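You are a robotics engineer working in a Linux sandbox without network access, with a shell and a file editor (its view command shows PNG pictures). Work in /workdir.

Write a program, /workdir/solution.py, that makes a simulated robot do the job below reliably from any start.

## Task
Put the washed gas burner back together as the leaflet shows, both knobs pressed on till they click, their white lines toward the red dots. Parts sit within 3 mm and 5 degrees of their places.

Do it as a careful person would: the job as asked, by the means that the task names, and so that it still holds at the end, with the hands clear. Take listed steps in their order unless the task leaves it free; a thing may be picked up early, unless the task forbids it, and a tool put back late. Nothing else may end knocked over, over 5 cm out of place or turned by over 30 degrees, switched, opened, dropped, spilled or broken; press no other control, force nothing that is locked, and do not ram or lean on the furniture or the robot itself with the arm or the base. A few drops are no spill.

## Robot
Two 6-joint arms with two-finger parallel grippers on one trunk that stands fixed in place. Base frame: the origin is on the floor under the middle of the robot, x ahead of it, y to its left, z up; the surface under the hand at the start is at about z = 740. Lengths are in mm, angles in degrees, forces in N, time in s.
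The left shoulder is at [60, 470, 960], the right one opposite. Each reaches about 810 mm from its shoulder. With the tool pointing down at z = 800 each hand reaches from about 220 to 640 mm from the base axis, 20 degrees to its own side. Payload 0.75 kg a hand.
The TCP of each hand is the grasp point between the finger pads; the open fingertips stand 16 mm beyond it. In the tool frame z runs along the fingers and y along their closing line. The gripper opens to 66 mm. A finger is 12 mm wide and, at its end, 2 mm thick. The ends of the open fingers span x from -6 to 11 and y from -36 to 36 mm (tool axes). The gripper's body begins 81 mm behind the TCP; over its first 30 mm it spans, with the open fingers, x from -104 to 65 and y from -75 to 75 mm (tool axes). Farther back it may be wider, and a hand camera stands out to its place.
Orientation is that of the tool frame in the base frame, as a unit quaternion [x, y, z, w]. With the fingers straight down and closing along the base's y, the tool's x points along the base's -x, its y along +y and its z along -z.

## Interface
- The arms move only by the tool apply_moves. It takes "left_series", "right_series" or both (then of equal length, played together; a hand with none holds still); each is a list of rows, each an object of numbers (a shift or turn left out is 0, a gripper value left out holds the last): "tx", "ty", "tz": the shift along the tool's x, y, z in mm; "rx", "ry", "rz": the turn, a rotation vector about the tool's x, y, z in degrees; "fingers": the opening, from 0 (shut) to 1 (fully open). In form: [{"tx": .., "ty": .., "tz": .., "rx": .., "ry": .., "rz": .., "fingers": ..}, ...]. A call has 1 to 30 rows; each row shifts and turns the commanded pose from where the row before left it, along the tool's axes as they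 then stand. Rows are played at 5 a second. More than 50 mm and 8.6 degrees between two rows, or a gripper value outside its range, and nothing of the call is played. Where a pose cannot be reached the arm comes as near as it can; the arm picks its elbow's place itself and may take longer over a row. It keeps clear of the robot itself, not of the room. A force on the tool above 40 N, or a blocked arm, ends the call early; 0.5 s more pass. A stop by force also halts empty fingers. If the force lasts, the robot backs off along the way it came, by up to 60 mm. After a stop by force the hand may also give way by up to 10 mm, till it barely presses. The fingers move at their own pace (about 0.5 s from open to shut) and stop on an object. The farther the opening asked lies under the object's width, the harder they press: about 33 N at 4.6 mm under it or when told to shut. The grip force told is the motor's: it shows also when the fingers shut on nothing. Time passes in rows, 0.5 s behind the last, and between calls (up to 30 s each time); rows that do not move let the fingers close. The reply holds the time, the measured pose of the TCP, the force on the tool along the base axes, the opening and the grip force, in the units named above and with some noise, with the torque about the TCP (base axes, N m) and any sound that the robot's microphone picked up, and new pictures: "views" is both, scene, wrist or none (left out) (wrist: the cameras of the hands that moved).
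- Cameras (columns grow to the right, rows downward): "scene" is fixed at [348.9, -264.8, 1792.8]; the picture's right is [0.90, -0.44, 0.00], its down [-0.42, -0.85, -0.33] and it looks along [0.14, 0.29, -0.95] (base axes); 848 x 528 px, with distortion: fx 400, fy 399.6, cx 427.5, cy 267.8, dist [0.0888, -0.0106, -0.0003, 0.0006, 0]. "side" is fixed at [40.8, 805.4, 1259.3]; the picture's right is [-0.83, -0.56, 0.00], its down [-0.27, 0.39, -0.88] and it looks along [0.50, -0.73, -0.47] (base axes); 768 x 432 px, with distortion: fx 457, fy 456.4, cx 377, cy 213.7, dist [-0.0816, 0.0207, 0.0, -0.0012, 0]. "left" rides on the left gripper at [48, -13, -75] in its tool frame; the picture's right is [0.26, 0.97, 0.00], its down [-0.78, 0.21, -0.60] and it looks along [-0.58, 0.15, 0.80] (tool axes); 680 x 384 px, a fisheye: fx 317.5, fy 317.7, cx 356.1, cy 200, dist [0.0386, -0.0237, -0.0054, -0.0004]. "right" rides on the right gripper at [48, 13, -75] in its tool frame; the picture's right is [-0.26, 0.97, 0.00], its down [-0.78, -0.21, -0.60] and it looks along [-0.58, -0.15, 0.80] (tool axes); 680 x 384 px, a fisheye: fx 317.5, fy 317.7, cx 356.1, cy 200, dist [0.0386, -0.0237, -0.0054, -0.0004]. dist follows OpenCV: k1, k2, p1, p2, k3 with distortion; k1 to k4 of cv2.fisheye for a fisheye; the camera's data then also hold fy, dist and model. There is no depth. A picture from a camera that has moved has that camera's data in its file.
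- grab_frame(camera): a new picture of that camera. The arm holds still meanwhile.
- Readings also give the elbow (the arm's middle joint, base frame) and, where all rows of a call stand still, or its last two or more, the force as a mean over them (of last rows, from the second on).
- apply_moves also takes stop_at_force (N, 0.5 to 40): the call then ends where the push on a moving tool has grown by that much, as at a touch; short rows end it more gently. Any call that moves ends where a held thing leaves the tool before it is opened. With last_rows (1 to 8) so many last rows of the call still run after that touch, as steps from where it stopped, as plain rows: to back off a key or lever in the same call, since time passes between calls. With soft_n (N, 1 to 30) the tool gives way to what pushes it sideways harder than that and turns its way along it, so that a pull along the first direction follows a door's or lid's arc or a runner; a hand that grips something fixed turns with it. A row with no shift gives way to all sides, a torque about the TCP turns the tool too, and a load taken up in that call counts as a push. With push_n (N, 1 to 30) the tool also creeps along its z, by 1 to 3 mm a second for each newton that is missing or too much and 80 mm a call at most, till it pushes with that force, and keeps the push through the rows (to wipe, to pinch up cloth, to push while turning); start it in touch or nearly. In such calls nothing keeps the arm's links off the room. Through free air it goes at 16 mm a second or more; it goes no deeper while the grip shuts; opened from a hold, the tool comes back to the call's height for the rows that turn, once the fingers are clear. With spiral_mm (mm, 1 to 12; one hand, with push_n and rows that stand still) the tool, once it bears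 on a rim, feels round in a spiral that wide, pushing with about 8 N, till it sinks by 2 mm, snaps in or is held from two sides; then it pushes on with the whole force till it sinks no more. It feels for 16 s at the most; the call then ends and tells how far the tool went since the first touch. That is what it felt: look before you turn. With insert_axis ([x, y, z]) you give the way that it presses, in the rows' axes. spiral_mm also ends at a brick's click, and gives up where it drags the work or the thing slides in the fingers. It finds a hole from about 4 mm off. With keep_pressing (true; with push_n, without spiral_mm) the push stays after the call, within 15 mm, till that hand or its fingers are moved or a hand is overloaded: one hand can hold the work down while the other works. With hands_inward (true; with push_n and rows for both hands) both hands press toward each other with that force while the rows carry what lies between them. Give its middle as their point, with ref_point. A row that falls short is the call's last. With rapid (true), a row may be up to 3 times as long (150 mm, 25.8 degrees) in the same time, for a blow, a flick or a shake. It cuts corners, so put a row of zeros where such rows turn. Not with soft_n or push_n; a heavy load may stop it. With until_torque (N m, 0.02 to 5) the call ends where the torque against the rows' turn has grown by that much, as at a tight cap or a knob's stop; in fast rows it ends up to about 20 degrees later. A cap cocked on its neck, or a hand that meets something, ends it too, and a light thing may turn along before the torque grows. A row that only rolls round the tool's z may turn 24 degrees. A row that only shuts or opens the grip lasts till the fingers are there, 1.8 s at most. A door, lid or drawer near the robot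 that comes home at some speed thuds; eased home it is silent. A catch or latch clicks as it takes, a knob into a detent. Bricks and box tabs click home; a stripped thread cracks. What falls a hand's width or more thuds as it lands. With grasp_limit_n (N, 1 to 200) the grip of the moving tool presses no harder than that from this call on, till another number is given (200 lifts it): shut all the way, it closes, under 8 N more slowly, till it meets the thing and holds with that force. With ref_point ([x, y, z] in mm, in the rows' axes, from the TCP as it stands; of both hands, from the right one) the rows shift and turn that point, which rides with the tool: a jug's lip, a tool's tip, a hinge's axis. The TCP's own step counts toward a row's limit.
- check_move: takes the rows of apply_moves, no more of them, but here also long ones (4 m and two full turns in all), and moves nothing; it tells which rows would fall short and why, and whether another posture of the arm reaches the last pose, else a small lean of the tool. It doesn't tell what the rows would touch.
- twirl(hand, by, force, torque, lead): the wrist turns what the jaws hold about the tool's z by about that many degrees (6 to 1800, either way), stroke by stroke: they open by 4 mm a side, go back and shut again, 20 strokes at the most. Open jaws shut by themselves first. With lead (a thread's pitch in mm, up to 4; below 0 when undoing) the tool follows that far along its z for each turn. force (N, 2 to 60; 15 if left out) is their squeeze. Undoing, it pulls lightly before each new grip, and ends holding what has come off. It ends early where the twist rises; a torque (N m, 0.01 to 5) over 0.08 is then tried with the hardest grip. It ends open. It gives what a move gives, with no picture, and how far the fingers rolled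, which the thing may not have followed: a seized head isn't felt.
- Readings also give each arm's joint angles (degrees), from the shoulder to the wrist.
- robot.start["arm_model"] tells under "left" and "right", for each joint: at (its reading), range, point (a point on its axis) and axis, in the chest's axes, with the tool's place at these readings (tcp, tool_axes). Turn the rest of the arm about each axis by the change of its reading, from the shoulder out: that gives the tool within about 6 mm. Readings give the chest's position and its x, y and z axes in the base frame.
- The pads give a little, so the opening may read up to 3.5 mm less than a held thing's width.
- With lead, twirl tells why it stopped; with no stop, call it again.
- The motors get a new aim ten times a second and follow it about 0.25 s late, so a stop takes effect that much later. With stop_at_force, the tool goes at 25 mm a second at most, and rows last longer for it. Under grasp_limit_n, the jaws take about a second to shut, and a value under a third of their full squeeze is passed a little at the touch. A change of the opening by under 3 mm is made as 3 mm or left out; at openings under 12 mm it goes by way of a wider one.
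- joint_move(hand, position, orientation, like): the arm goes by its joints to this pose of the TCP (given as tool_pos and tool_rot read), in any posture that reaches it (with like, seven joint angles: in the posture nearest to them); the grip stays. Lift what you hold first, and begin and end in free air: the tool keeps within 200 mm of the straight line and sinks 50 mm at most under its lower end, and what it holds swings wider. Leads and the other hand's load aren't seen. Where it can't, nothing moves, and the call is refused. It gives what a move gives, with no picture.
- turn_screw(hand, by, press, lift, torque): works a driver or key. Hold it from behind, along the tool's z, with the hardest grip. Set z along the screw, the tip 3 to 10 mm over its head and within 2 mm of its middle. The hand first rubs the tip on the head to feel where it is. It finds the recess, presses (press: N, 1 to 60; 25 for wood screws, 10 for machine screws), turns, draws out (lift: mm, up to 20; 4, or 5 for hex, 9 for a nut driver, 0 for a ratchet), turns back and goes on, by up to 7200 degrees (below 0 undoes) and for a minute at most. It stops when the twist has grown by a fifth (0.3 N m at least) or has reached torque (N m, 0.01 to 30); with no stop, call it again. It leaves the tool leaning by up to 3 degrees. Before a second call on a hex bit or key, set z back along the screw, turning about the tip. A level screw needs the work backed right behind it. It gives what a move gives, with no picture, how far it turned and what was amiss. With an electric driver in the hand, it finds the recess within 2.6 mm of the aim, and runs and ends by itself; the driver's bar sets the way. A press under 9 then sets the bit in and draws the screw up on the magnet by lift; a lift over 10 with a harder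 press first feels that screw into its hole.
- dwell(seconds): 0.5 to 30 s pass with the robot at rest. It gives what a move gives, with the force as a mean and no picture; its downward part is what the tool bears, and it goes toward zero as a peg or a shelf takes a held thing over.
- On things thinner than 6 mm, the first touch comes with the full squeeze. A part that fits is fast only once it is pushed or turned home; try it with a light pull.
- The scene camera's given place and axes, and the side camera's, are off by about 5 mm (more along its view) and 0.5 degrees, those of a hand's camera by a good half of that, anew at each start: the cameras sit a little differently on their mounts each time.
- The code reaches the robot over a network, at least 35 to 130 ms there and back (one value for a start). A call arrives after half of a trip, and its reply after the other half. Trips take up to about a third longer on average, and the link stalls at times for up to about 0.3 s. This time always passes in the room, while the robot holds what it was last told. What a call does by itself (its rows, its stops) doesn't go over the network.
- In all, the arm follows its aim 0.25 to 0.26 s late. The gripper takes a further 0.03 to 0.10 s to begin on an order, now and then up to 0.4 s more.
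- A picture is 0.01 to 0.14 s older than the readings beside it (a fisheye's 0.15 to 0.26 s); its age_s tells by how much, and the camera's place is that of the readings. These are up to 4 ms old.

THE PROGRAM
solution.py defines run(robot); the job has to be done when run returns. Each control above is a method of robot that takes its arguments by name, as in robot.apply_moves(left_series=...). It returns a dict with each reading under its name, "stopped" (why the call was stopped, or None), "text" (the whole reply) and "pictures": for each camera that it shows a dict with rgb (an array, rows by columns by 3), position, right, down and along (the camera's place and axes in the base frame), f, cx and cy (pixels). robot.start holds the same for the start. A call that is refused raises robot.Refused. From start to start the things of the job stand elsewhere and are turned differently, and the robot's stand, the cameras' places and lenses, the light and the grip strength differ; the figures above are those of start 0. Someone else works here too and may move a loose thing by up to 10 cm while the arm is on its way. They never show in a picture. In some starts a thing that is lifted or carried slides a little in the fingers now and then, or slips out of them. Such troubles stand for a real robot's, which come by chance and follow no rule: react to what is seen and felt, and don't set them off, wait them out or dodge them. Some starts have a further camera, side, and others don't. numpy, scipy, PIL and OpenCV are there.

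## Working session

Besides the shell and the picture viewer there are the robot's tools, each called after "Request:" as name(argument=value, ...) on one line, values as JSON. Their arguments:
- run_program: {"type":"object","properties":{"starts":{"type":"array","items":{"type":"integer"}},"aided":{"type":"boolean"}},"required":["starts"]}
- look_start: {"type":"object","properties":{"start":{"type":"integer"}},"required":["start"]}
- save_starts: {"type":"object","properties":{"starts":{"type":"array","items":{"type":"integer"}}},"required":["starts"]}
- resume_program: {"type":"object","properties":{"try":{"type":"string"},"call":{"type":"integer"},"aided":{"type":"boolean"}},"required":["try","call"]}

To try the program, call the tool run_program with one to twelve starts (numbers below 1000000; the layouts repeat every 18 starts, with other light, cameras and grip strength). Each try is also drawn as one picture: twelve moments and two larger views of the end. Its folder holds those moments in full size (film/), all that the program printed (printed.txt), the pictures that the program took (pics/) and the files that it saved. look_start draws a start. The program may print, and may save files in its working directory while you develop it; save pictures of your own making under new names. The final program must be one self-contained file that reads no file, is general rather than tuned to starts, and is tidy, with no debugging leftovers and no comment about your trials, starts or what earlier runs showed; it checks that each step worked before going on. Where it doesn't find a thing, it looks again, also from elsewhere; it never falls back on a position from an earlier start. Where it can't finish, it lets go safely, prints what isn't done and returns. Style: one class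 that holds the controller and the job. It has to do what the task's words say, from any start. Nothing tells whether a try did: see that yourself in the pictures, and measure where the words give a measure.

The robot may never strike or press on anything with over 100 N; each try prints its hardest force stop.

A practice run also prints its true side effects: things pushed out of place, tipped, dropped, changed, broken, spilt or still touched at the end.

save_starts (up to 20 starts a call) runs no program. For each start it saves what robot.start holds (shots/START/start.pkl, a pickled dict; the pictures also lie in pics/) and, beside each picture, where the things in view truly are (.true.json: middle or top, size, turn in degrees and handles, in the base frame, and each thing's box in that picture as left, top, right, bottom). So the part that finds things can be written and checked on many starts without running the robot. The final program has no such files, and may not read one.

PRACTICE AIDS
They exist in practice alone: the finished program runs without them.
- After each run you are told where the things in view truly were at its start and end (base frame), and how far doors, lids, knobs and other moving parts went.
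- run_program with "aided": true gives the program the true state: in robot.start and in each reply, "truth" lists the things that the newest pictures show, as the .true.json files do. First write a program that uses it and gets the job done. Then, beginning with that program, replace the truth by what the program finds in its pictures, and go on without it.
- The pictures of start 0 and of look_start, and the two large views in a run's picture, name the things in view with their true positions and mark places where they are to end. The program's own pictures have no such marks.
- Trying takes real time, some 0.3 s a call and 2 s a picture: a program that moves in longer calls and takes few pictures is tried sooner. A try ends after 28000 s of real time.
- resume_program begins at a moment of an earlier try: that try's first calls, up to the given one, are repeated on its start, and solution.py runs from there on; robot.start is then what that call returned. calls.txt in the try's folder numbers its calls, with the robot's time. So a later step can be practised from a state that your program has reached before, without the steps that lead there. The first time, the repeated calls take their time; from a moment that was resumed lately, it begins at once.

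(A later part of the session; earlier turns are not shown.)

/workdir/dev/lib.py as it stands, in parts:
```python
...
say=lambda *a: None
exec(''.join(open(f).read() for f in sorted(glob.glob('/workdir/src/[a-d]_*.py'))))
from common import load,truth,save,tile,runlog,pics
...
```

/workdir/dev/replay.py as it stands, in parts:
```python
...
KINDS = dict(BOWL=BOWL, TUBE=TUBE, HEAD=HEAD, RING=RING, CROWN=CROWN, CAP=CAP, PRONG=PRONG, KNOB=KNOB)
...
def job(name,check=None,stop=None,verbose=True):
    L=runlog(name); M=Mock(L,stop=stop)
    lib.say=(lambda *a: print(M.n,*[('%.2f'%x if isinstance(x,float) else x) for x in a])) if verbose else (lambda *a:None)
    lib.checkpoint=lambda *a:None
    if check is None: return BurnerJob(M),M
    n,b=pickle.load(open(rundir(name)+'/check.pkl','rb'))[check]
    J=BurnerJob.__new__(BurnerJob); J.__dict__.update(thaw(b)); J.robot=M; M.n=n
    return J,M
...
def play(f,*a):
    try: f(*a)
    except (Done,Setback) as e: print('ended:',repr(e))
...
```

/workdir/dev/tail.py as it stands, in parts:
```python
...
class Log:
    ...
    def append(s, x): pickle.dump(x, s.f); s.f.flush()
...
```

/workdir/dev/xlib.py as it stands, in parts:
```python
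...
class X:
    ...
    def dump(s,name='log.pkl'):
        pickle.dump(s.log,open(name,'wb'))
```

View /workdir/v/f.png

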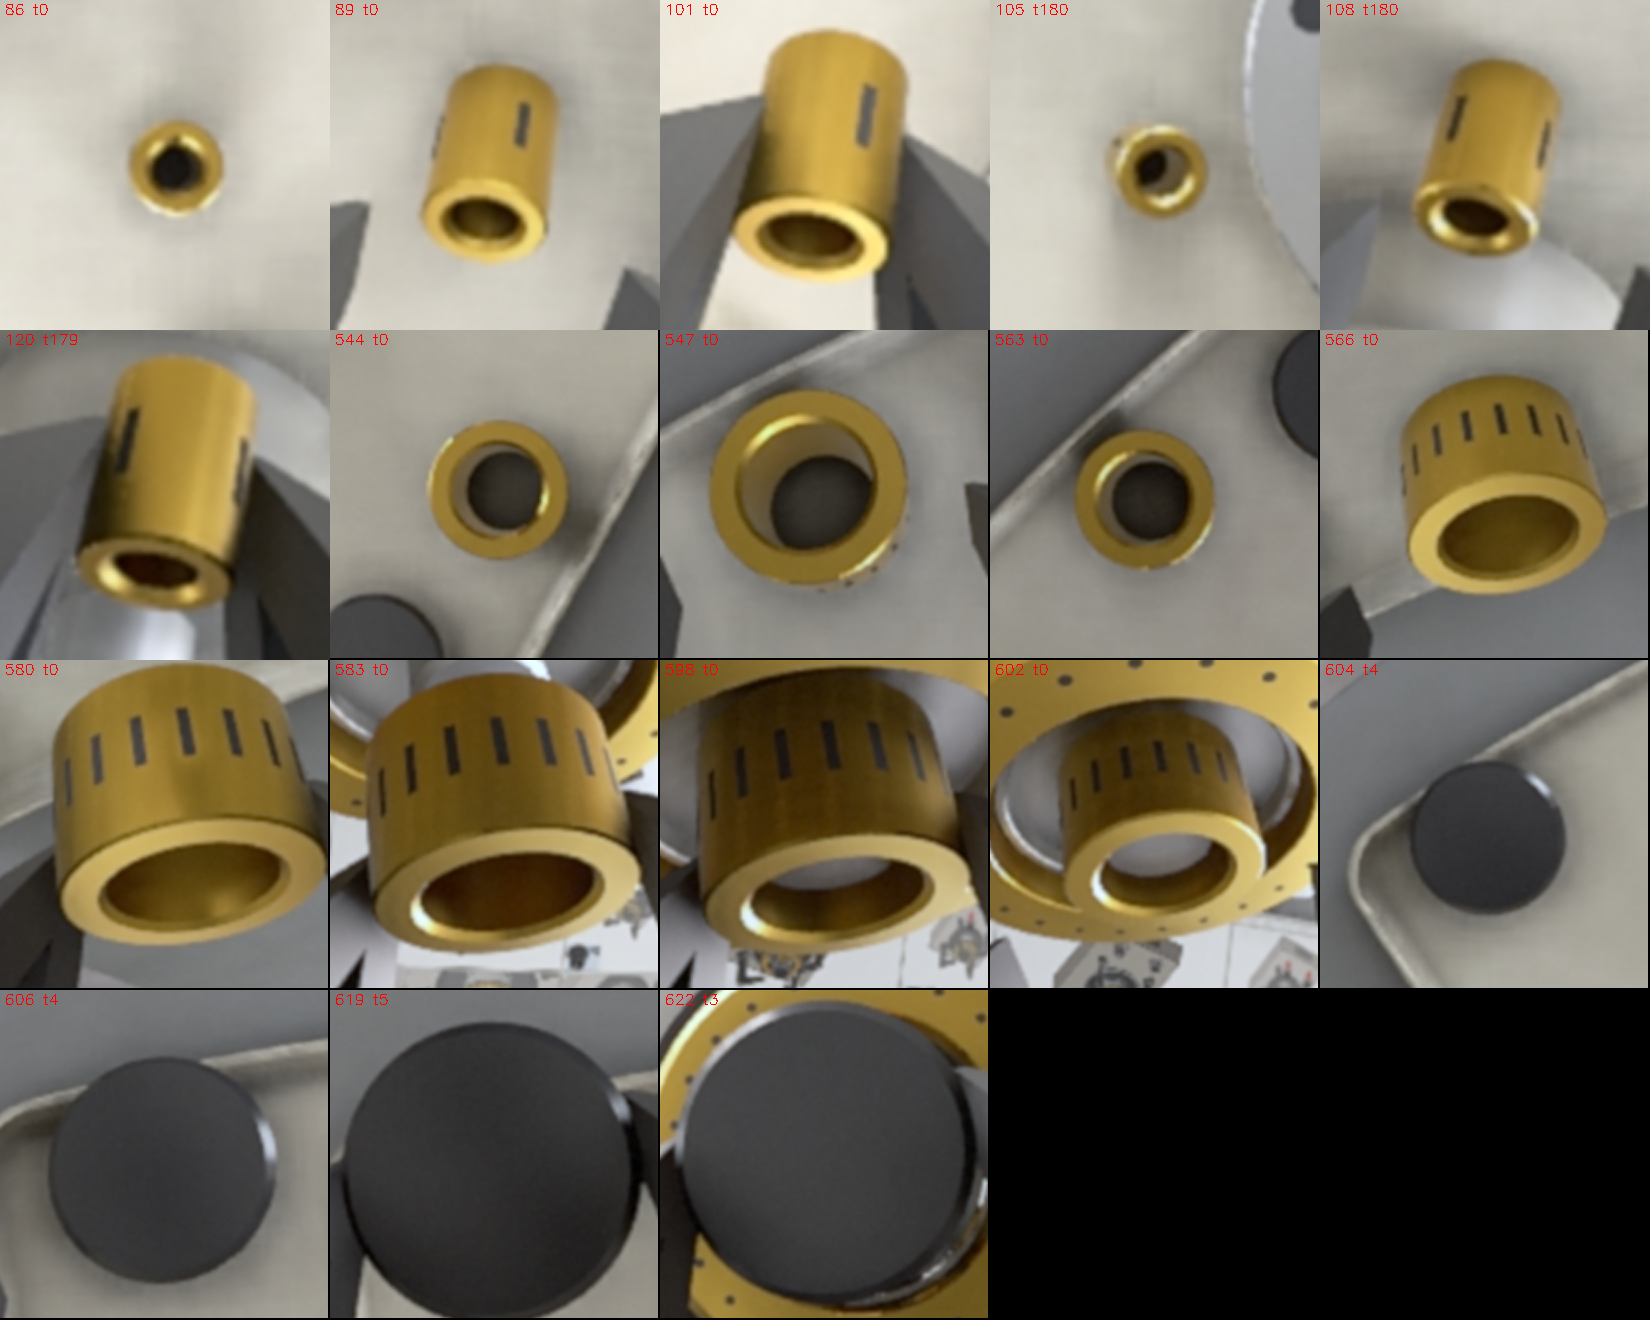

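```bash
cd /workdir; sed "s#/workdir/src/#/workdir/src_v7/#" dev/lib.py > dev/lib_v7.py; cat > dev/harvest19.py <<'E'
# harvest all calls of _measure_held/_measure_placed/_measure in runs, with job state, for offline tests
from replay import *
import copy,io,lib
def freeze(d):
    class P(pickle.Pickler):
        def persistent_id(s, o):
            for n, k in KINDS.items():
                if o is k: return n
    f = io.BytesIO(); P(f).dump(d); return f.getvalue()
for run in sys.argv[1:]:
    out=[]
    J,M=job(run,'prepared',verbose=False)
    def wrap(name):
        f=getattr(BurnerJob,name)
        def g(self,*a,**k):
            d={k:v for k,v in vars(self).items() if k not in('robot','pass_tables','views') and not k.startswith('_')}
            args=[None if hasattr(x,'rgb') else x for x in a]
            pic=[x for x in a if hasattr(x,'rgb')][0]
            out.append((name,M.n,freeze((d,args,pic.pose))))
            return f(self,*a,**k)
        setattr(J,name,g.__get__(J))
    for n in ('_measure_held','_measure_placed','_measure'): wrap(n)
    M.stop=min(M.stop,{'019_start0':330,'019_start5':475}.get(run,10**6))
    play(J.assemble)
    pickle.dump(out,open(f'/workdir/dev/h_{run}.pkl','wb')); print(run,len(out),M.n)
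E
cd dev; (python harvest19.py 019_start{0,2,5,7} > /tmp/h1.txt 2>&1 &) ; time python harvest19.py 019_start{9,12,3,13}; sleep 5; cat /tmp/h1.txt
```

```text
019_start9 112 889
019_start12 118 856
019_start3 135 1147
ended: Setback('no grasp takes the pan prong to its place')
019_start13 72 433
ended: Done('end of log')
019_start0 45 330
019_start2 132 1074
ended: Done('end of log')
019_start5 59 475
019_start7 102 780
real	2m41.194s
user	2m31.490s
sys	0m1.746s
```

```bash
cd /workdir; wc -l src/*; cat src/a_geometry.py src/b_shapes.py
```

```text
  190 src/a_geometry.py
  191 src/b_shapes.py
  308 src/c_vision.py
  889 src/d_job.py
    2 src/e_run.py
 1580 total
"""Puts the washed gas burner back together in the order of its leaflet.

Lengths are in mm and angles in degrees. A pose is a 4 x 4 matrix, a twist is a shift followed by
a rotation vector, and the covariance of a pose is that of a twist in the thing's own axes.
Things are found and measured by laying the outlines of their shapes on the edges in a picture.
"""
from itertools import product
from types import SimpleNamespace as Record

import cv2
import numpy as np
from scipy.spatial import cKDTree
from scipy.spatial.transform import Rotation

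# ------------------------------------------------------------------------------------------ poses


def shift(*xyz):
    xyz = np.asarray(xyz[0] if len(xyz) == 1 else xyz, float)
    pose = np.tile(np.eye(4), xyz.shape[:-1] + (1, 1))
    pose[..., :3, 3] = xyz
    return pose


def turn(axis, degrees):
    angle = np.radians(degrees)
    i, j = {'x': (1, 2), 'y': (2, 0), 'z': (0, 1)}[axis]
    pose = np.tile(np.eye(4), np.shape(angle) + (1, 1))
    pose[..., i, i] = pose[..., j, j] = np.cos(angle)
    pose[..., j, i], pose[..., i, j] = np.sin(angle), -np.sin(angle)
    return pose


def twist(vector):
    vector = np.asarray(vector, float)
    pose = shift(vector[..., :3])
    pose[..., :3, :3] = Rotation.from_rotvec(vector[..., 3:], degrees=True).as_matrix()
    return pose


def untwist(pose):
    spin = Rotation.from_matrix(pose[..., :3, :3]).as_rotvec(degrees=True)
    return np.concatenate([pose[..., :3, 3], spin], -1)


def between(first, second):
    """The second pose in the axes of the first."""
    return np.linalg.inv(first) @ second


def apply(pose, points):
    """Points (n x 3) carried by one pose or by each of many."""
    return points @ np.swapaxes(pose[..., :3, :3], -1, -2) + pose[..., None, :3, 3]


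def spread(sigmas, frame=np.eye(4)):
    """Covariance of a pose that is uncertain along and about the axes of a frame given in it."""
    carry = untwist(frame @ twist(1e-4 * np.diag(sigmas)) @ np.linalg.inv(frame)) / 1e-4
    return carry.T @ carry


def unit(vectors):
    return vectors / (np.linalg.norm(vectors, axis=-1, keepdims=True) + 1e-12)


def ramp(value, low, high):
    return np.clip((value - low) / (high - low), 0, 1)


def tilt(pose):
    return np.degrees(np.arccos(np.clip(pose[..., 2, 2], -1, 1)))


def heading(pose):
    return np.degrees(np.arctan2(pose[1, 0] - pose[0, 1], pose[0, 0] + pose[1, 1]))


def upright(pose):
    return shift(pose[:3, 3]) @ turn('z', heading(pose))


def likeliest(cov, misses):
    """Where in a plane to try next for a hole, given the doubt about it and the tries that missed."""
    spots = np.array(list(product(np.arange(-7, 7.1, 0.25), repeat=2)))
    chances = np.exp(-0.5 * np.sum(spots @ np.linalg.inv(cov) * spots, 1))
    for miss in misses:
        chances *= 1 - 0.85 * np.exp(-0.5 * np.sum((spots - miss) ** 2, 1))
    return spots[chances.argmax()]


def pointing(yaw, lean):
    """A tool that points down, its camera at the rear, leaning forward along that yaw."""
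    return turn('z', yaw) @ turn('y', 180 - np.asarray(lean, float))


# ------------------------------------------------------------------------------------------- arms

SHOULDERS = {'left': np.array([60., 470, 960]), 'right': np.array([60., -470, 960])}
JOINT_SIGNS = {'left': np.array([-1, 1, 1, -1, 1, -1]), 'right': np.ones(6)}
UPPER_ARM, ELBOW_OFFSET, FOREARM, HAND_LENGTH = 300, 59.55, 300, 199.8
LOWEST_JOINTS = np.array([-120, -70, 23, -150, 8, -168])
HIGHEST_JOINTS = np.array([120, 66, 155, 150, 122, 168])
JOINT_SAG = np.array([0, 0.135, 0.075, 0.25, 0.2, 0])        # per mm that a degree lifts the hand
JOINT_PLAY = np.array([0.1, 0.05, 0.36, 0.1, 0.13, 0.1])     # friction, to either side
JOINT_DRAG = np.array([0, 0.085, 0, 0, 0, 0])                # more friction, per mm as above

# The hand in the tool's axes. A finger's sections are z, x from, x to, y from and y to (outward
# from half the opening); the boxes of the body are x from, x to, half of y, z from and z to.
FINGER = np.array([(-84, -36, 29, 8, 28), (-57, -28, 25, 6.5, 27), (-49, -24.6, 26.8, 6, 27),
                   (-44, -23, 25.4, 5.6, 27), (-41, -22, 22, 5.4, 27), (-40, -21.6, 21, 5.3, 21.6),
                   (16.2, -2.5, 8.1, 0, 2)])
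HAND_BODY = np.array([(-35, 32, 75, -112, -74), (40, 64, 26, -100, -60),
                      (-104, -35, 26, -130, -82), (-42, 42, 40, -240, -110)])
PAD = shift(3, 0, 9)   # the place on the fingers that is laid against a part


def forward(hand, joints):
    q = np.moveaxis(joints, -1, 0)
    return (shift(SHOULDERS[hand]) @ turn('z', q[0]) @ turn('y', q[1])
            @ shift(ELBOW_OFFSET, 0, UPPER_ARM) @ turn('y', q[2]) @ shift(0, 0, FOREARM)
            @ turn('z', q[3]) @ turn('y', q[4]) @ turn('z', q[5]) @ shift(0, 0, HAND_LENGTH))


def backward(hand, tool):
    """Joint angles for tool poses; beyond reach the elbow comes out straight."""
    wrist = tool[..., :3, 3] - HAND_LENGTH * tool[..., :3, 2] - SHOULDERS[hand]
    x, y, z = np.moveaxis(wrist, -1, 0)
    upper, bend = np.hypot(UPPER_ARM, ELBOW_OFFSET), np.arctan2(ELBOW_OFFSET, UPPER_ARM)
    span = np.clip(np.linalg.norm(wrist, axis=-1), 50, upper + FOREARM - 1e-6)
    rise = np.arccos((upper ** 2 + span ** 2 - FOREARM ** 2) / (2 * upper * span))
    fold = np.arccos((span ** 2 - upper ** 2 - FOREARM ** 2) / (2 * upper * FOREARM))
    arm = np.degrees([np.arctan2(y, x), np.arctan2(np.hypot(x, y), z) - rise - bend, fold + bend])
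    rest = between(turn('z', arm[0]) @ turn('y', arm[1] + arm[2]), tool)
    return np.stack([*arm, np.degrees(np.arctan2(rest[..., 1, 2], rest[..., 0, 2])), tilt(rest),
                     np.degrees(np.arctan2(rest[..., 2, 1], -rest[..., 2, 0]))], -1)


def jacobian(hand, joints, depth=0):
    """How far a point on the tool's axis moves along x, y and z for a degree of each joint."""
    tools = forward(hand, joints[..., None, :] + 1e-3 * np.vstack([np.zeros(6), np.eye(6)]))
    points = (tools @ (0, 0, depth, 1))[..., :3]
    return np.swapaxes(points[..., 1:, :] - points[..., :1, :], -1, -2) / 1e-3


def lags(hand, joints):
    """By how much the commands lead the joints for the arm's weight, and for their friction."""
    levers = jacobian(hand, joints, -110)[..., 2, :]
    return JOINT_SAG * levers, JOINT_PLAY + JOINT_DRAG * np.abs(levers)


def strain(joints):
    """How awkward a posture is; infinite where the arm cannot take it."""
    margin = np.minimum(joints - LOWEST_JOINTS, HIGHEST_JOINTS - joints)
    cost = (ramp(margin, 14, 0) ** 2).sum(-1) + 2 * ramp(joints[..., 2], 70, 30) ** 2
    cost += (joints[..., 3] / 90) ** 2 + 2 * ramp(joints[..., 4], 28, 8) ** 2
    cost += 0.3 * (joints[..., 5] / 150) ** 2
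    return np.where(margin.min(-1) > 0, cost, np.inf)


def clearance(tools, points, inner, outer, load=None):
    """The least gap between the points and the hand at each tool pose.

    The fingers count at all openings from inner to outer. A load is the pose of a held part in
    the tool's axes and the two corners of the box that it fills.
    """
    centres = tools[:, :3, 3]
    near = np.all((points > centres.min(0) - 170) & (points < centres.max(0) + 170), 1)
    local = apply(np.linalg.inv(tools), np.vstack([points[near], (0, 0, -1e4)])).astype(np.float32)
    x, y, z = local[..., 0], np.abs(local[..., 1]), local[..., 2]
    x0, x1, _, y1 = (np.interp(z, FINGER[:, 0], column) for column in FINGER.T[1:])
    gap = np.maximum.reduce([x0 - x, x - x1, inner / 2 - y, y - y1 - outer / 2,
                             z - FINGER[-1, 0], FINGER[0, 0] - z])
    for x0, x1, half, z0, z1 in HAND_BODY:
        gap = np.minimum(gap, np.maximum.reduce([x0 - x, x - x1, y - half, z0 - z, z - z1]))
    if load is not None:
        pose, low, high = load
        own = apply(np.linalg.inv(pose), local)
        gap = np.minimum(gap, np.maximum(low - own, own - high).max(-1))
    return gap.min(1)


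def hand_corners(opening):
    """The corners of the hand in the tool's axes, those of the fingertips last."""
    body = [(x, side * half, z) for x0, x1, half, z0, z1 in HAND_BODY
            for x, side, z in product((x0, x1), (1, -1), (z0, z1))]
    fingers = [(x, side * (opening / 2 + y1), z) for z, x0, x1, _, y1 in FINGER
               for x, side in product((x0, x1), (1, -1))]
    return np.array(body + fingers)


# ----------------------------------------------------------------------------------------- shapes


def solid(rings, look, closed=False):
    """A mesh of quads through a stack of rings of points; look names its colour, if it counts."""
    count, size, _ = rings.shape
    i, j = np.mgrid[:count if closed else count - 1, :size]
    up, on = (i + 1) % count * size, (j + 1) % size
    quads = np.stack([i * size + j, i * size + on, up + on, up + j], -1).reshape(-1, 4)
    points = rings.reshape(-1, 3)
    corners = points[quads]
    normals = unit(np.cross(corners[:, 2] - corners[:, 0], corners[:, 3] - corners[:, 1]))
    faces = {(a, b): face for face, quad in enumerate(quads.tolist())
             for a, b in zip(quad, quad[1:] + quad[:1])}
    edges = [(a, b, face, faces[b, a]) for (a, b), face in faces.items()
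             if a < b and (b, a) in faces]
    return Record(points=points, quads=quads, normals=normals, edges=np.array(edges), look=look)


def lathe(profile, look, at=(0, 0, 0), sides=32, hollow=False):
    """A round solid; its profile (radius, height) runs outward, up and inward again."""
    if not hollow:
        profile = [(1e-3, profile[0][1]), *profile, (1e-3, profile[-1][1])]
    radius, height = np.array(profile, float).T[..., None]
    angle = np.arange(sides) * 2 * np.pi / sides
    radius = radius * (1 + (np.pi / sides) ** 2 / 3)
    rings = np.stack([radius * np.cos(angle), radius * np.sin(angle), height + 0 * angle], -1)
    return solid(rings + at, look, hollow)


def slab(sections, half, look, pose=np.eye(4)):
    """A plate in the x-z plane; each section is a left and a right corner (x, z), bottom first."""
    rings = np.array([[(a, -half, b), (c, -half, d), (c, half, d), (a, half, b)]
                      for a, b, c, d in sections], float)
    ends = [ring.mean(0) + 1e-3 * (ring - ring.mean(0)) for ring in rings[[0, -1]]]
    return solid(apply(pose, np.array([ends[0], *rings, ends[1]])), look)


def box(x0, x1, half, z0, z1, look, pose=np.eye(4)):
    return slab([(x0, z0, x1, z0), (x0, z1, x1, z1)], half, look, pose)


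def basin(profile, half_x, half_y, look):
    """A solid with rounded corners; its profile (radius of the corners, height) runs upward."""
    angles = np.radians([90 * side + angle for side in range(4)
                         for angle in (*np.zeros(7), 22.5, 45, 67.5)])
    corners = np.array([(1, -1), (1, 1), (-1, 1), (-1, -1), (1, -1)]) * (half_x, half_y)
    shares = np.minimum(np.arange(10) / 6, 1)[:, None]
    spine = np.vstack([a + shares * (b - a) for a, b in zip(corners, corners[1:])])
    outward = np.stack([np.cos(angles), np.sin(angles)], -1)
    rings = [np.c_[spine + radius * outward, np.full(40, z)] for radius, z in profile]
    return solid(np.array([rings[0] * (1e-3, 1e-3, 1), *rings, rings[-1] * (1e-3, 1e-3, 1)]), look)


def dot(radius, at, look):
    return lathe([(radius, 0.1), (radius, 0.12)], look, at, 16)


def cloud(shape, spacing=6):
    """Points spread over the faces of a shape."""
    patches = []
    for mesh in shape:
        for a, b, c, d in mesh.points[mesh.quads]:
            u, v = (np.linspace(0, 1, int(max(map(np.linalg.norm, sides)) / spacing * 1.5) + 2)
                    for sides in ((b - a, c - d), (d - a, c - b)))
            low, high = a + u[:, None] * (b - a), d + u[:, None] * (c - d)
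            patches.append((low + v[:, None, None] * (high - low)).reshape(-1, 3))
    points = np.vstack(patches)
    points = points[np.argsort(-points[:, 2] - 0.1 * np.hypot(*points.T[:2]))]
    return points[np.unique(np.round(points / spacing), axis=0, return_index=True)[1]]


def hand_points(opening):
    """Points spread over the hand, in the tool's axes."""
    z, x0, x1, y0, y1 = FINGER.T + opening / 2 * np.array([0, 0, 0, 1, 1])[:, None]
    rings = np.array([(x0, y0, z), (x1, y0, z), (x1, y1, z), (x0, y1, z)]).transpose(2, 0, 1)
    finger = cloud([solid(rings, None)], 8)
    return np.vstack([finger, finger * (1, -1, 1), cloud([box(*row, None) for row in HAND_BODY], 22)])


def holds(width, room, contact, leans, yaws=(0,), toll=0.0, risk=0.0):
    """Ways to hold a part, one for each lean and yaw about a contact frame in the part's axes.

    The room is left beside the part as the fingers come. The risk counts against taking the part
    so, and the toll against fitting it so.
    """
    return [Record(width=width, opening=width + 2 * room, toll=toll, risk=risk,
                   tool=contact @ pointing(yaw, lean) @ np.linalg.inv(PAD))
            for yaw in yaws for lean in leans]


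def kind(name, shape, ways, entry, guided, falls, spins=range(0, 360, 15), marks=None, turns=None):
    """A kind of part.

    Its grasps are tool poses in its axes: a row for each way to hold it, a column for each spin
    about its axis. At the entry's height above its seat it can first touch, and below the guided
    height it is surely in. The falls are the angles by which it can lie tipped over. The marks
    are what is scanned for, at each of the turns.
    """
    points, spins = cloud(shape, 4), turn('z', np.array(spins))
    for way in ways:
        x, y, z = (apply(np.linalg.inv(way.tool), points) - PAD[:3, 3]).T
        way.approach = max(32, 20 - z[(np.abs(x) < 20) & (np.abs(y) < way.opening / 2 + 9)].min())
    upright = turn('z', np.array(turns or [0]))
    fallen = [turn('z', angle) @ turn('x', fall) for fall in falls
              for angle in (range(0, 360, 15) if fall != 180 else [0])]
    fallen = [shift(0, 0, -apply(pose, points)[:, 2].min()) @ pose for pose in fallen]
    return Record(name=name, shape=shape, points=cloud(shape), skin=cKDTree(points),
                  low=points.min(0), high=points.max(0), middle=np.array([points.min(0) + points.max(0)]) / 2, holds=ways, spins=spins,
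                  grasps=np.array([spins @ way.tool for way in ways]), entry=entry,
                  guided=guided, marks=marks or shape, upright=upright, fallen=np.array(fallen))


TABLE = 740.0          # heights in the robot's frame
TRAY_FLOOR = 744.0
PLATE = 810.0

# The base's axes start in the middle of the burner, on the plate; x leads away from the knobs.
SOCKETS = [turn('z', angle) @ shift(98, 0, 0) for angle in (315, 225, 45, 135)]
NOZZLES = [shift(0, y, 20.2) for y in (-15, 15)]
SPINDLES = [shift(-138, y, 0) for y in (-55, 55)]
BASE_BODY = [box(-170, 110, 115, -62, 0, None)]
BASE = [lathe([(35, 0), (35, 13.7), (32, 14), (32, 20.2)], None),
        *(box(-13.25, 13.25, 7.8, 0, 17.35, 'dark', at) for at in SOCKETS),
        *(lathe([(3.7, 0), (3.7, 10.7), (3.1, 11.3)], 'brass', at[:3, 3], 16) for at in NOZZLES),
        *(lathe([(2.85, 0), (2.85, 13.1), (2.25, 13.7)], 'brass', at[:3, 3], 16)
          for at in SPINDLES),
        *(dot(3.7, at[:3, 3] + (28, 0, 0), 'red') for at in SPINDLES),
        *(dot(1.7, (at @ turn('z', angle) @ shift(28.1, 0, 0))[:3, 3], 'dark')
          for at in SPINDLES for angle in (90, 135))]
GAS_INLET = [box(110, 135, 9, -50, -30, None, shift(0, -70, 0))]
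HOLDER = [box(-14, 14, 8.5, 0, 18.5, None)]
TRAY = [basin([(12, 0), (18, 9), (18, 11), (17, 12)], 147, 117, 'cream')]
TRAY_RIM = [*(box(x - 3, x + 3, 135, 11, 13, None) for x in (-162, 162)),
            *(box(-165, 165, 3, 11, 13, None, shift(0, y, 0)) for y in (-132, 132))]
LEAFLET = [box(0, 2, 212, 0, 300, 'white', turn('y', 29.5))]
ROBOT_STAND = [box(175, 190, 590, 780, 848, None)]

LEANS = (-50, -35, -20, -10, 0, 10, 20, 28, 35, 42, 48, 54)
FLAT_LEANS = (-110, -90, -75, -62, 62, 75, 90, 110)
EDGE_LEANS = (-56, -50, -44, -38, 44, 50, 56)
UPWARD_LEANS = (-150, -120, 120, 150, 180)

BOWL = kind('drip bowl',
            [lathe([(35.5, 0), (62.7, 0), (75, 15.6), (75, 17), (73, 17), (61.7, 2.4),
                    (35.5, 2.4)], 'dark', sides=48, hollow=True)],
            holds(2, 4.5, shift(0, 70.2, 11.5) @ turn('x', -28), (-15, 0, 15), (0, 180)),
            entry=20.2, guided=5, falls=[180])
TUBE = kind('mixer tube',
            [lathe([(7.2, 0), (7.9, 0.7), (7.9, 21.3), (7.2, 22), (5.5, 22), (4.2, 20.5)], 'brass',
                   sides=24), dot(4.2, (0, 0, 20.5), 'dark')],
            holds(15.8, 6, shift(0, 0, 15.5), LEANS) + holds(15.8, 4, shift(0, 0, 19), LEANS, toll=3),
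            entry=11.3, guided=8.5, falls=[90])
HEAD_DOTS = [dot(3.7, turn('z', angle)[:3, 0] * 41.3 + (0, 0, 35.3), 'dark')
             for angle in range(0, 360, 60)]
HEAD = kind('burner head',
            [lathe([(32.8, 0), (32.8, 34.7), (50, 34.7), (50, 35.3), (33, 35.3), (33, 40), (32, 41),
                    (30, 41), (29, 40), (29, 35.3), (12.1, 35.3), (12.1, 52.1), (11.2, 53)],
                   'steel', sides=40), *HEAD_DOTS],
            holds(24.2, 6, shift(0, 0, 49), LEANS), entry=30, guided=4, falls=[63.6, 155.5, 180],
            marks=HEAD_DOTS, turns=range(0, 60, 6))
RING = kind('flame ring',
            [lathe([(33.3, 0), (51, 0), (51, 7.7), (46.9, 12.5), (33.3, 12.5)], 'brass', sides=48,
                   hollow=True)],
            holds(17.7, 5, shift(0, 42.15, 11), LEANS, (0, 180)), entry=6, guided=3, falls=[180])
CROWN = kind('burner crown', [lathe([(19, 0), (19, 25.2), (18.2, 26)], 'brass')],
             holds(38, 5, shift(0, 0, 20), LEANS), entry=17.7, guided=14, falls=[90])
CAP = kind('burner cap',
           [lathe([(11.2, 0), (11.2, 7.9), (20.5, 7.9), (22, 9.4), (22, 14.3), (20.3, 16)],
                  'dark')],
           holds(44, 6, shift(0, 0, 13), LEANS), entry=8, guided=4.5, falls=[40, 180])
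PRONG = kind('pan prong',
             [slab([(-10, 0, 10, 0), (-10, 73.4, 10, 73.4), (-10, 73.41, 10, 87.8),
                    (-10, 73.42, 4.6, 93), (-10.01, 73.43, -10, 92.2), (-56, 80.7, -56, 89.6)],
                   4.35, 'dark')],
             [*holds(8.7, 8, shift(0, 0, 42), LEANS + FLAT_LEANS, (180,)),
              *holds(8.7, 8, shift(0, 0, 42), LEANS + FLAT_LEANS, toll=3),
              *holds(8.7, 8, shift(0, 0, 62), LEANS + FLAT_LEANS, (180,), toll=3),
              *holds(8.7, 8, shift(-1, 0, 81), LEANS + FLAT_LEANS, (0, 180), toll=7, risk=3),
              *holds(8.7, 8, shift(-38, 0, 85), LEANS + FLAT_LEANS, (0, 180), toll=np.inf, risk=3),
              *holds(8.7, 8, shift(0, 0, 10), UPWARD_LEANS, (0, 180), toll=np.inf),
              *holds(20, 7, shift(0, 0, 40), EDGE_LEANS + FLAT_LEANS, (90, 270), toll=1),
              *holds(20, 7, shift(0, 0, 33), (38, *EDGE_LEANS, *FLAT_LEANS), (90, 270), toll=2),
              *holds(20, 7, shift(0, 0, 58), FLAT_LEANS, (90, 270), toll=4)],
             entry=17.4, guided=14, falls=[90, -90], spins=[0], turns=range(-102, -77, 6))
KNOB = kind('knob',
            [lathe([(19, 0), (19, 3.9), (15.5, 4.9), (15, 21.1), (13.6, 24)], 'dark'),
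             box(0.2, 13.6, 1.6, 24, 24.15, 'white')],
            holds(30.5, 6, shift(0, 0, 14), LEANS), entry=13.7, guided=9, falls=[103, 180],
            turns=range(0, 360, 20))
KEYED = (PRONG, KNOB)   # these have to sit at one heading
```

```bash
cd /workdir; cat src/c_vision.py
```

```text
# ----------------------------------------------------------------------------------------- vision

BLUR = 0.4   # pixels by which all edges of a thing may seem to lie too far in or out


def camera_pose(shot):
    pose = shift(shot['position'])
    left, _, right = np.linalg.svd(np.array([shot['right'], shot['down'], shot['along']]).T)
    pose[:3, :3] = left @ right
    return pose


def develop(shot, pose):
    """A picture ready for measuring, with its colours balanced and the camera's pose."""
    rgb = shot['rgb'].astype(np.float32)
    plain = rgb[(rgb.min(2) > 25) & (rgb.max(2) < 245)][::7]
    rgb /= np.median(plain / plain.mean(1, keepdims=True), 0)
    rgb = cv2.GaussianBlur(rgb, (0, 0), 0.6)
    free = np.zeros(rgb.shape[:2], np.uint8)
    free[4:-4, 4:-4] = 1
    fisheye = shot.get('model') == 'fisheye'
    if fisheye:
        rows, columns = np.indices(free.shape)
        free[np.hypot(columns - shot['cx'], rows - shot['cy']) > shot['f']] = 0
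    return Record(rgb=rgb, tones=tones(rgb), free=free, pose=pose, fisheye=fisheye,
                  focal=np.array([shot['f'], shot.get('fy', shot['f'])]),
                  centre=np.array([shot['cx'], shot['cy']]),
                  bend=[float(k) for k in shot.get('dist', np.zeros(5))])


def tones(rgb):
    """For each look, a measure that is high on things of that look."""
    red, green, blue = np.moveaxis(rgb, -1, 0)
    total = np.maximum(red + green + blue, 0) + 45
    brass = 3 * (0.6 * red + 0.4 * green - blue) / total
    dark = -np.log(total + 30) - np.minimum(brass, 0.35)
    steel = -3 * np.minimum(brass, 0.4)
    return dict(dark=dark, white=-dark, brass=brass, steel=steel, cream=-0.7 * steel - 0.7 * dark,
                red=4 * (red - green) / total)


def project(picture, points):
    """The pixels of points that are given in the camera's axes."""
    x, y, z = np.moveaxis(points, -1, 0)
    k = picture.bend
    if picture.fisheye:
        radius = np.sqrt(x * x + y * y) + 1e-9
        angle = np.arctan2(radius, z)
        s = angle * angle
        scale = angle * (1 + s * (k[0] + s * (k[1] + s * (k[2] + s * k[3])))) / radius
        u, v = x * scale, y * scale
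    else:
        z = np.maximum(z, 1)
        x, y = x / z, y / z
        s = np.minimum(x * x + y * y, 2.5)
        scale = 1 + s * (k[0] + s * (k[1] + s * k[4]))
        u = x * scale + 2 * k[2] * x * y + k[3] * (s + 2 * x * x)
        v = y * scale + 2 * k[3] * x * y + k[2] * (s + 2 * y * y)
    return np.stack([u, v], -1) * picture.focal + picture.centre


def pixel(image, uv):
    column, row = np.moveaxis((uv + 0.5).astype(np.int32), -1, 0)
    return image[np.clip(row, 0, image.shape[0] - 1), np.clip(column, 0, image.shape[1] - 1)]


def mask_fingers(picture, mount, opening):
    """Takes what the fingers cover out of a hand's picture."""
    covered = np.zeros_like(picture.free)
    levels = np.union1d(FINGER[:, 0], np.arange(-70, 16, 14))
    sections = np.array([np.interp(levels, FINGER[:, 0], column) for column in FINGER.T]).T
    for side, k, part in product((1, -1), range(len(levels) - 1), range(4)):
        corners = [(x, side * (opening / 2 + y0 + (y1 - y0) * share / 4), z)
                   for z, x0, x1, y0, y1 in sections[k:k + 2]
                   for x, share in product((x0, x1), (part, part + 1))]
        uv = project(picture, apply(np.linalg.inv(mount), np.array(corners)))
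        cv2.fillConvexPoly(covered, cv2.convexHull(np.round(uv).astype(np.int32)), 1)
    picture.free[cv2.dilate(covered, np.ones((7, 7), np.uint8)) > 0] = 0


def hides(mesh, eye, points, slack=0.0):
    """Which of the points the mesh hides from the eye."""
    corners, rays = mesh.points - eye, points - eye
    middle = corners.mean(0)
    radius = np.linalg.norm(corners - middle, axis=1).max()
    near = np.linalg.norm(np.cross(unit(rays), middle), axis=1) < radius
    if near.any():
        depth = np.sum(mesh.normals * corners[mesh.quads[:, 0]], 1)
        quads, rays = corners[mesh.quads[depth < 0]], rays[near]
        walls = np.cross(quads, np.roll(quads, -1, 1))
        hit = rays @ mesh.normals[depth < 0].T < depth[depth < 0] - slack
        for k in range(4):
            hit &= rays @ walls[:, k].T <= 0
        near[near] = hit.any(1)
    return near


def outline(picture, shape, pose, spacing=3.0, others=()):
    """Points on the outline of a shape at a pose, with the way outward at each of them.

    The others are pairs of a shape and its pose. Points that they hide are left out, and so are
    those that have something of the same look behind them.
    """
    eye, step = between(pose, picture.pose)[:3, 3], spacing / picture.focal[0]
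    found = []
    for index, mesh in enumerate(shape):
        if mesh.look:
            front = np.sum(mesh.normals * (eye - mesh.points[mesh.quads[:, 0]]), 1) > 0
            edges = mesh.edges[front[mesh.edges[:, 2]] != front[mesh.edges[:, 3]]]
            a, b = mesh.points[np.where(front[edges[:, 2:3]], edges[:, :2], edges[:, 1::-1]).T]
            lengths = np.linalg.norm(unit(a - eye) - unit(b - eye), axis=1)
            ends = np.cumsum(lengths)
            along = np.arange(step / 2, lengths.sum(), step)
            k = np.minimum(np.searchsorted(ends, along), len(ends) - 1)
            points = b[k] + (a - b)[k] * ((ends[k] - along) / lengths[k])[:, None]
            found.append((points, unit(np.cross((b - a)[k], eye - points)), np.full(len(k), index)))
    points, outward, meshes = map(np.concatenate, zip(*found))
    looks = np.array([str(mesh.look) for mesh in shape])[meshes]
    grain = np.linalg.norm(points - eye, axis=1)[:, None] / picture.focal[0]
    keep = np.ones(len(points), bool)
    for things, at, margins in [(shape, pose, (1.2,)), *((*other, (1.2, 5)) for other in others)]:
        into = between(at, pose)
        own_eye = apply(into, eye[None])[0]
        for mesh, margin in product(things, margins):
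            alike = (looks == mesh.look)[:, None]
            if margin < 2 or alike.any():
                rays = apply(into, points + outward * grain * margin) - own_eye
                keep &= ~hides(mesh, own_eye, own_eye + rays * np.where(alike, 3, 1), 0.3)
    return Record(points=points[keep], outward=outward[keep], meshes=meshes[keep],
                  looks=looks[keep])


def subset(samples, keep):
    return Record(**{name: values[keep] for name, values in vars(samples).items()})


def contrast(picture, samples, poses, probe):
    """How each outline point stands out at each of many poses, from -1 to 1; NaN where unseen."""
    views = between(picture.pose, poses)
    inner, outer = (project(picture, apply(views, samples.points + way * samples.outward))
                    for way in (-probe, probe))
    result = np.zeros(inner.shape[:2], np.float32)
    for look in set(samples.looks):
        own, tone = samples.looks == look, picture.tones[look]
        result[:, own] = pixel(tone, inner[:, own]) - pixel(tone, outer[:, own])
    seen = pixel(picture.free, inner) & pixel(picture.free, outer)
    return np.where(seen, np.clip(result / 0.35, -1, 1), np.nan)


def agreement(contrasts):
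    """The mean contrast of an outline, lowered where much of it is unseen."""
    seen = np.isfinite(contrasts).sum(1)
    return np.nansum(contrasts, 1) / (0.7 * seen + 0.3 * contrasts.shape[1] + 1e-9)


def nearest_edges(picture, uv, normals, looks, reach):
    """How far along each normal the fitting edge lies, in pixels, and how strong it is."""
    offsets = np.arange(-reach - 3, reach + 3.01, 0.25)
    lines = (uv[:, None] + normals[:, None] * offsets[:, None]).astype(np.float32)
    across = (normals[:, None, ::-1] * (0.8, -0.8)).astype(np.float32)
    rgb = sum(cv2.remap(picture.rgb, lines + k * across, None, cv2.INTER_CUBIC)
              for k in (-1, 0, 1)) / 3
    tone, offsets = tones(rgb), offsets[10:-10]

    def at(values, k):
        return values[:, 10 + k:values.shape[1] - 10 + k]

    def drop(look):
        return at(tone[look], -5) - at(tone[look], 5)

    slope = np.linalg.norm(at(rgb, -3) - at(rgb, 3), axis=2)
    slope /= 0.577 * rgb.sum(2).mean(1, keepdims=True) + 25
    behind, inside = at(tone['brass'], 7), np.maximum(at(tone['brass'], -5), at(tone['brass'], -10))
    gates = dict(dark=0.25 + 0.75 * ramp(drop('dark'), -0.03, 0.08),
                 brass=ramp(behind, 0.65, 0.35) * (0.3 + 0.7 * ramp(inside - behind, 0, 0.2)),
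                 red=ramp(drop('red'), 0, 0.16), white=ramp(drop('white'), 0, 0.2),
                 cream=0.1 + 0.9 * ramp(drop('cream') + drop('white'), -0.05, 0.15),
                 steel=0.5 + 0.5 * ramp(drop('steel'), -0.06, 0.18))
    gate = sum(values * (looks == look)[:, None] for look, values in gates.items())
    merit = np.sqrt(np.minimum(slope, 0.35)) * gate * np.exp(-0.5 * (offsets / reach) ** 2)
    merit = merit[:, 1:-1] * (slope[:, 1:-1] >= slope[:, :-2]) * (slope[:, 1:-1] > slope[:, 2:])
    i, j = np.arange(len(uv)), merit.argmax(1) + 1
    before, peak, after = slope[i, j - 1], slope[i, j], slope[i, j + 1]
    fine = np.clip(0.5 * (before - after) / (before - 2 * peak + after - 1e-9), -1, 1)
    return offsets[j] + 0.25 * fine, peak * gate[i, j] * (merit.max(1) > 0)


def flow(picture, pose, points):
    """The pixels of a thing's points, and how they move with each component of a twist."""
    poses = between(picture.pose, pose) @ twist(1e-2 * np.vstack([np.zeros(6), np.eye(6)]))
    uv = project(picture, apply(poses, points))
    return uv[0], np.moveaxis(uv[1:] - uv[0], 0, -1) / 1e-2


def fit(picture, shape, expected, cov, start=None, others=(), reaches=(5, 3, 2, 1.5)):
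    """The pose that best agrees both with the picture and with what was expected.

    Blur may swell or shrink the whole outline, so that counts for nothing. The quality is the
    share of the visible outline that lies on an edge.
    """
    pose, prior = expected if start is None else start, np.linalg.inv(cov)
    for reach in reaches:
        samples = outline(picture, shape, pose, others=others)
        uv, motion = flow(picture, pose, samples.points)
        keep = pixel(picture.free, uv) > 0
        if keep.sum() < 8:
            return Record(pose=expected, cov=cov, quality=0.0, count=0)
        samples, uv, motion = subset(samples, keep), uv[keep], motion[keep]
        sight = samples.points - between(pose, picture.pose)[:3, 3]
        tangents = unit((motion[..., :3] @ np.cross(sight, samples.outward)[..., None])[..., 0])
        normals = tangents[:, ::-1] * (1, -1)
        rates = (normals[:, None] @ motion)[:, 0]
        way = np.sign(np.sum(rates[:, :3] * samples.outward, 1))[:, None]
        normals, rates = normals * way, rates * way
        offsets, strength = nearest_edges(picture, uv, normals, samples.looks, reach)
        misses, away = offsets, untwist(between(expected, pose))
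        for _ in range(6):
            weights = ramp(strength, 0.03, 0.15) / (1 + (misses / (0.3 * reach)) ** 2) ** 2
            swell = weights / (weights.sum() + BLUR ** -2)
            weighted = (rates - swell @ rates) * weights[:, None]
            info = weighted.T @ rates
            step = np.linalg.solve(info + prior, weighted.T @ offsets - prior @ away)
            misses = offsets - rates @ step
            swelling = swell @ misses  #D
            misses -= swell @ misses
        pose = pose @ twist(step)
    good = (np.abs(misses) < 1) & (strength > 0.05)
    return Record(pose=pose, cov=np.linalg.inv(info + prior), quality=good.mean(), count=len(good),
                  uv=uv + normals * (rates @ step)[:, None], good=good, swelling=swelling,  #D
                  info=info, pull=rates.T @ (weights * misses))


def match_marks(picture, shape, expected, cov, start, others=()):
    """Moves a pose so that each separate mark of the shape lands on its match nearby."""
    pose, prior = start, np.linalg.inv(cov)
    for span in (14, 7):
        samples = outline(picture, shape, pose, 2, others)
        uv, motion = flow(picture, pose, samples.points)
        normals = 1.5 * unit((motion[..., :3] @ samples.outward[..., None])[..., 0])
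        moves = np.array(list(product(range(-span, span + 1), repeat=2)))
        marks = []
        for mesh in set(samples.meshes):
            own = (samples.meshes == mesh) & (pixel(picture.free, uv) > 0)
            if own.sum() >= 8 and np.linalg.norm(normals[own].mean(0)) < 0.5:
                tone, moved = picture.tones[shape[mesh].look], uv[own] + moves[:, None]
                steps = pixel(tone, moved - normals[own]) - pixel(tone, moved + normals[own])
                merit = np.clip(steps, -0.3, 0.3).mean(1)
                if merit.max() > 0.08:
                    marks.append(np.r_[samples.points[own].mean(0), moves[merit.argmax()]])
        if len(marks) < 2:
            break
        centres, moves = np.hsplit(np.array(marks), [3])
        seen = flow(picture, pose, centres)[0] + moves
        for scale in (10, 8, 6, 4, 3, 2, 2):
            uv, motion = flow(picture, pose, centres)
            rates = motion.reshape(-1, 6)
            weights = np.repeat(1 / (1 + np.sum((seen - uv) ** 2, 1) / scale ** 2), 2)
            pull = rates.T @ (weights * (seen - uv).ravel()) - prior @ untwist(between(expected, pose))
            pose = pose @ twist(np.linalg.solve(rates.T @ (rates * weights[:, None]) + prior, pull))
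    return pose


def scan(picture, shape, stances, centre, extent, step, count=4):
    """The best places for a shape within a rectangle, as pairs of agreement and pose.

    A stance is the shape's pose at x = y = 0, which gives its height and how it is turned.
    """
    axes = (np.arange(c - e, c + e + 1, step) for c, e in zip(centre, extent))
    spots = np.stack(np.meshgrid(*axes, [stances[0][2, 3]]), -1).reshape(-1, 3)
    uv = project(picture, apply(np.linalg.inv(picture.pose), spots))
    spots = spots[np.all((uv > -30) & (uv < np.array(picture.free.shape[::-1]) + 30), 1)]
    cells = np.round(unit(spots - picture.pose[:3, 3]) / 0.2) @ (1, 100, 0)
    size = np.ptp(np.vstack([mesh.points for mesh in shape]), axis=0).max()
    found = []
    for cell, stance in product(np.unique(cells), stances):
        poses = shift(spots[cells == cell] * (1, 1, 0)) @ stance
        middle = shift(*spots[cells == cell].mean(0)[:2], 0) @ stance
        grain = np.linalg.norm((middle - picture.pose)[:3, 3]) / picture.focal[0]
        samples = outline(picture, shape, middle, max(1.5, size / grain / 80))
        probe = max(0.8 * step, 1.2 * grain)
        for used, kept in ((11, max(40, len(poses) // 12)), (90, 12)):
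            some = subset(samples, np.s_[::len(samples.points) // used + 1])
            merit = agreement(contrast(picture, some, poses, probe))
            best = np.argsort(-merit)[:kept]
            poses = poses[best]
        found += zip(merit[best], poses)
    places = []
    for merit, pose in sorted(found, key=lambda place: -place[0])[:400]:
        if all(np.linalg.norm((pose - other)[:2, 3]) > 0.4 * size for _, other in places):
            places.append((merit, pose))
    return places[:count]


def hunt(picture, shape, expected, cov, others=(), tries=3):
    """Like fit, for a thing that may be far off: starts from the best of many poses drawn by cov."""
    random = np.random.default_rng(0)
    draws = random.multivariate_normal(np.zeros(6), cov, 3000)
    samples = outline(picture, shape, expected, 2, others)
    samples = subset(samples, np.s_[::len(samples.points) // 150 + 1])
    size = np.ptp(shape[0].points, axis=0).max()
    for share, kept in ((0.35, 60), (0.15, 60), (0, tries)):
        merit = agreement(contrast(picture, samples, expected @ twist(draws), 0.5 + share * size / 8))
        draws = draws[np.argsort(-merit)[:kept]]
        if share:
            draws = np.repeat(draws, 25, 0) + share * random.multivariate_normal(np.zeros(6), cov, 25 * kept)
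    results = [fit(picture, shape, expected, cov, start, others)
               for start in [expected, *(expected @ twist(draws))]]
    return max(results, key=lambda result: result.quality * result.count ** 0.25)
```

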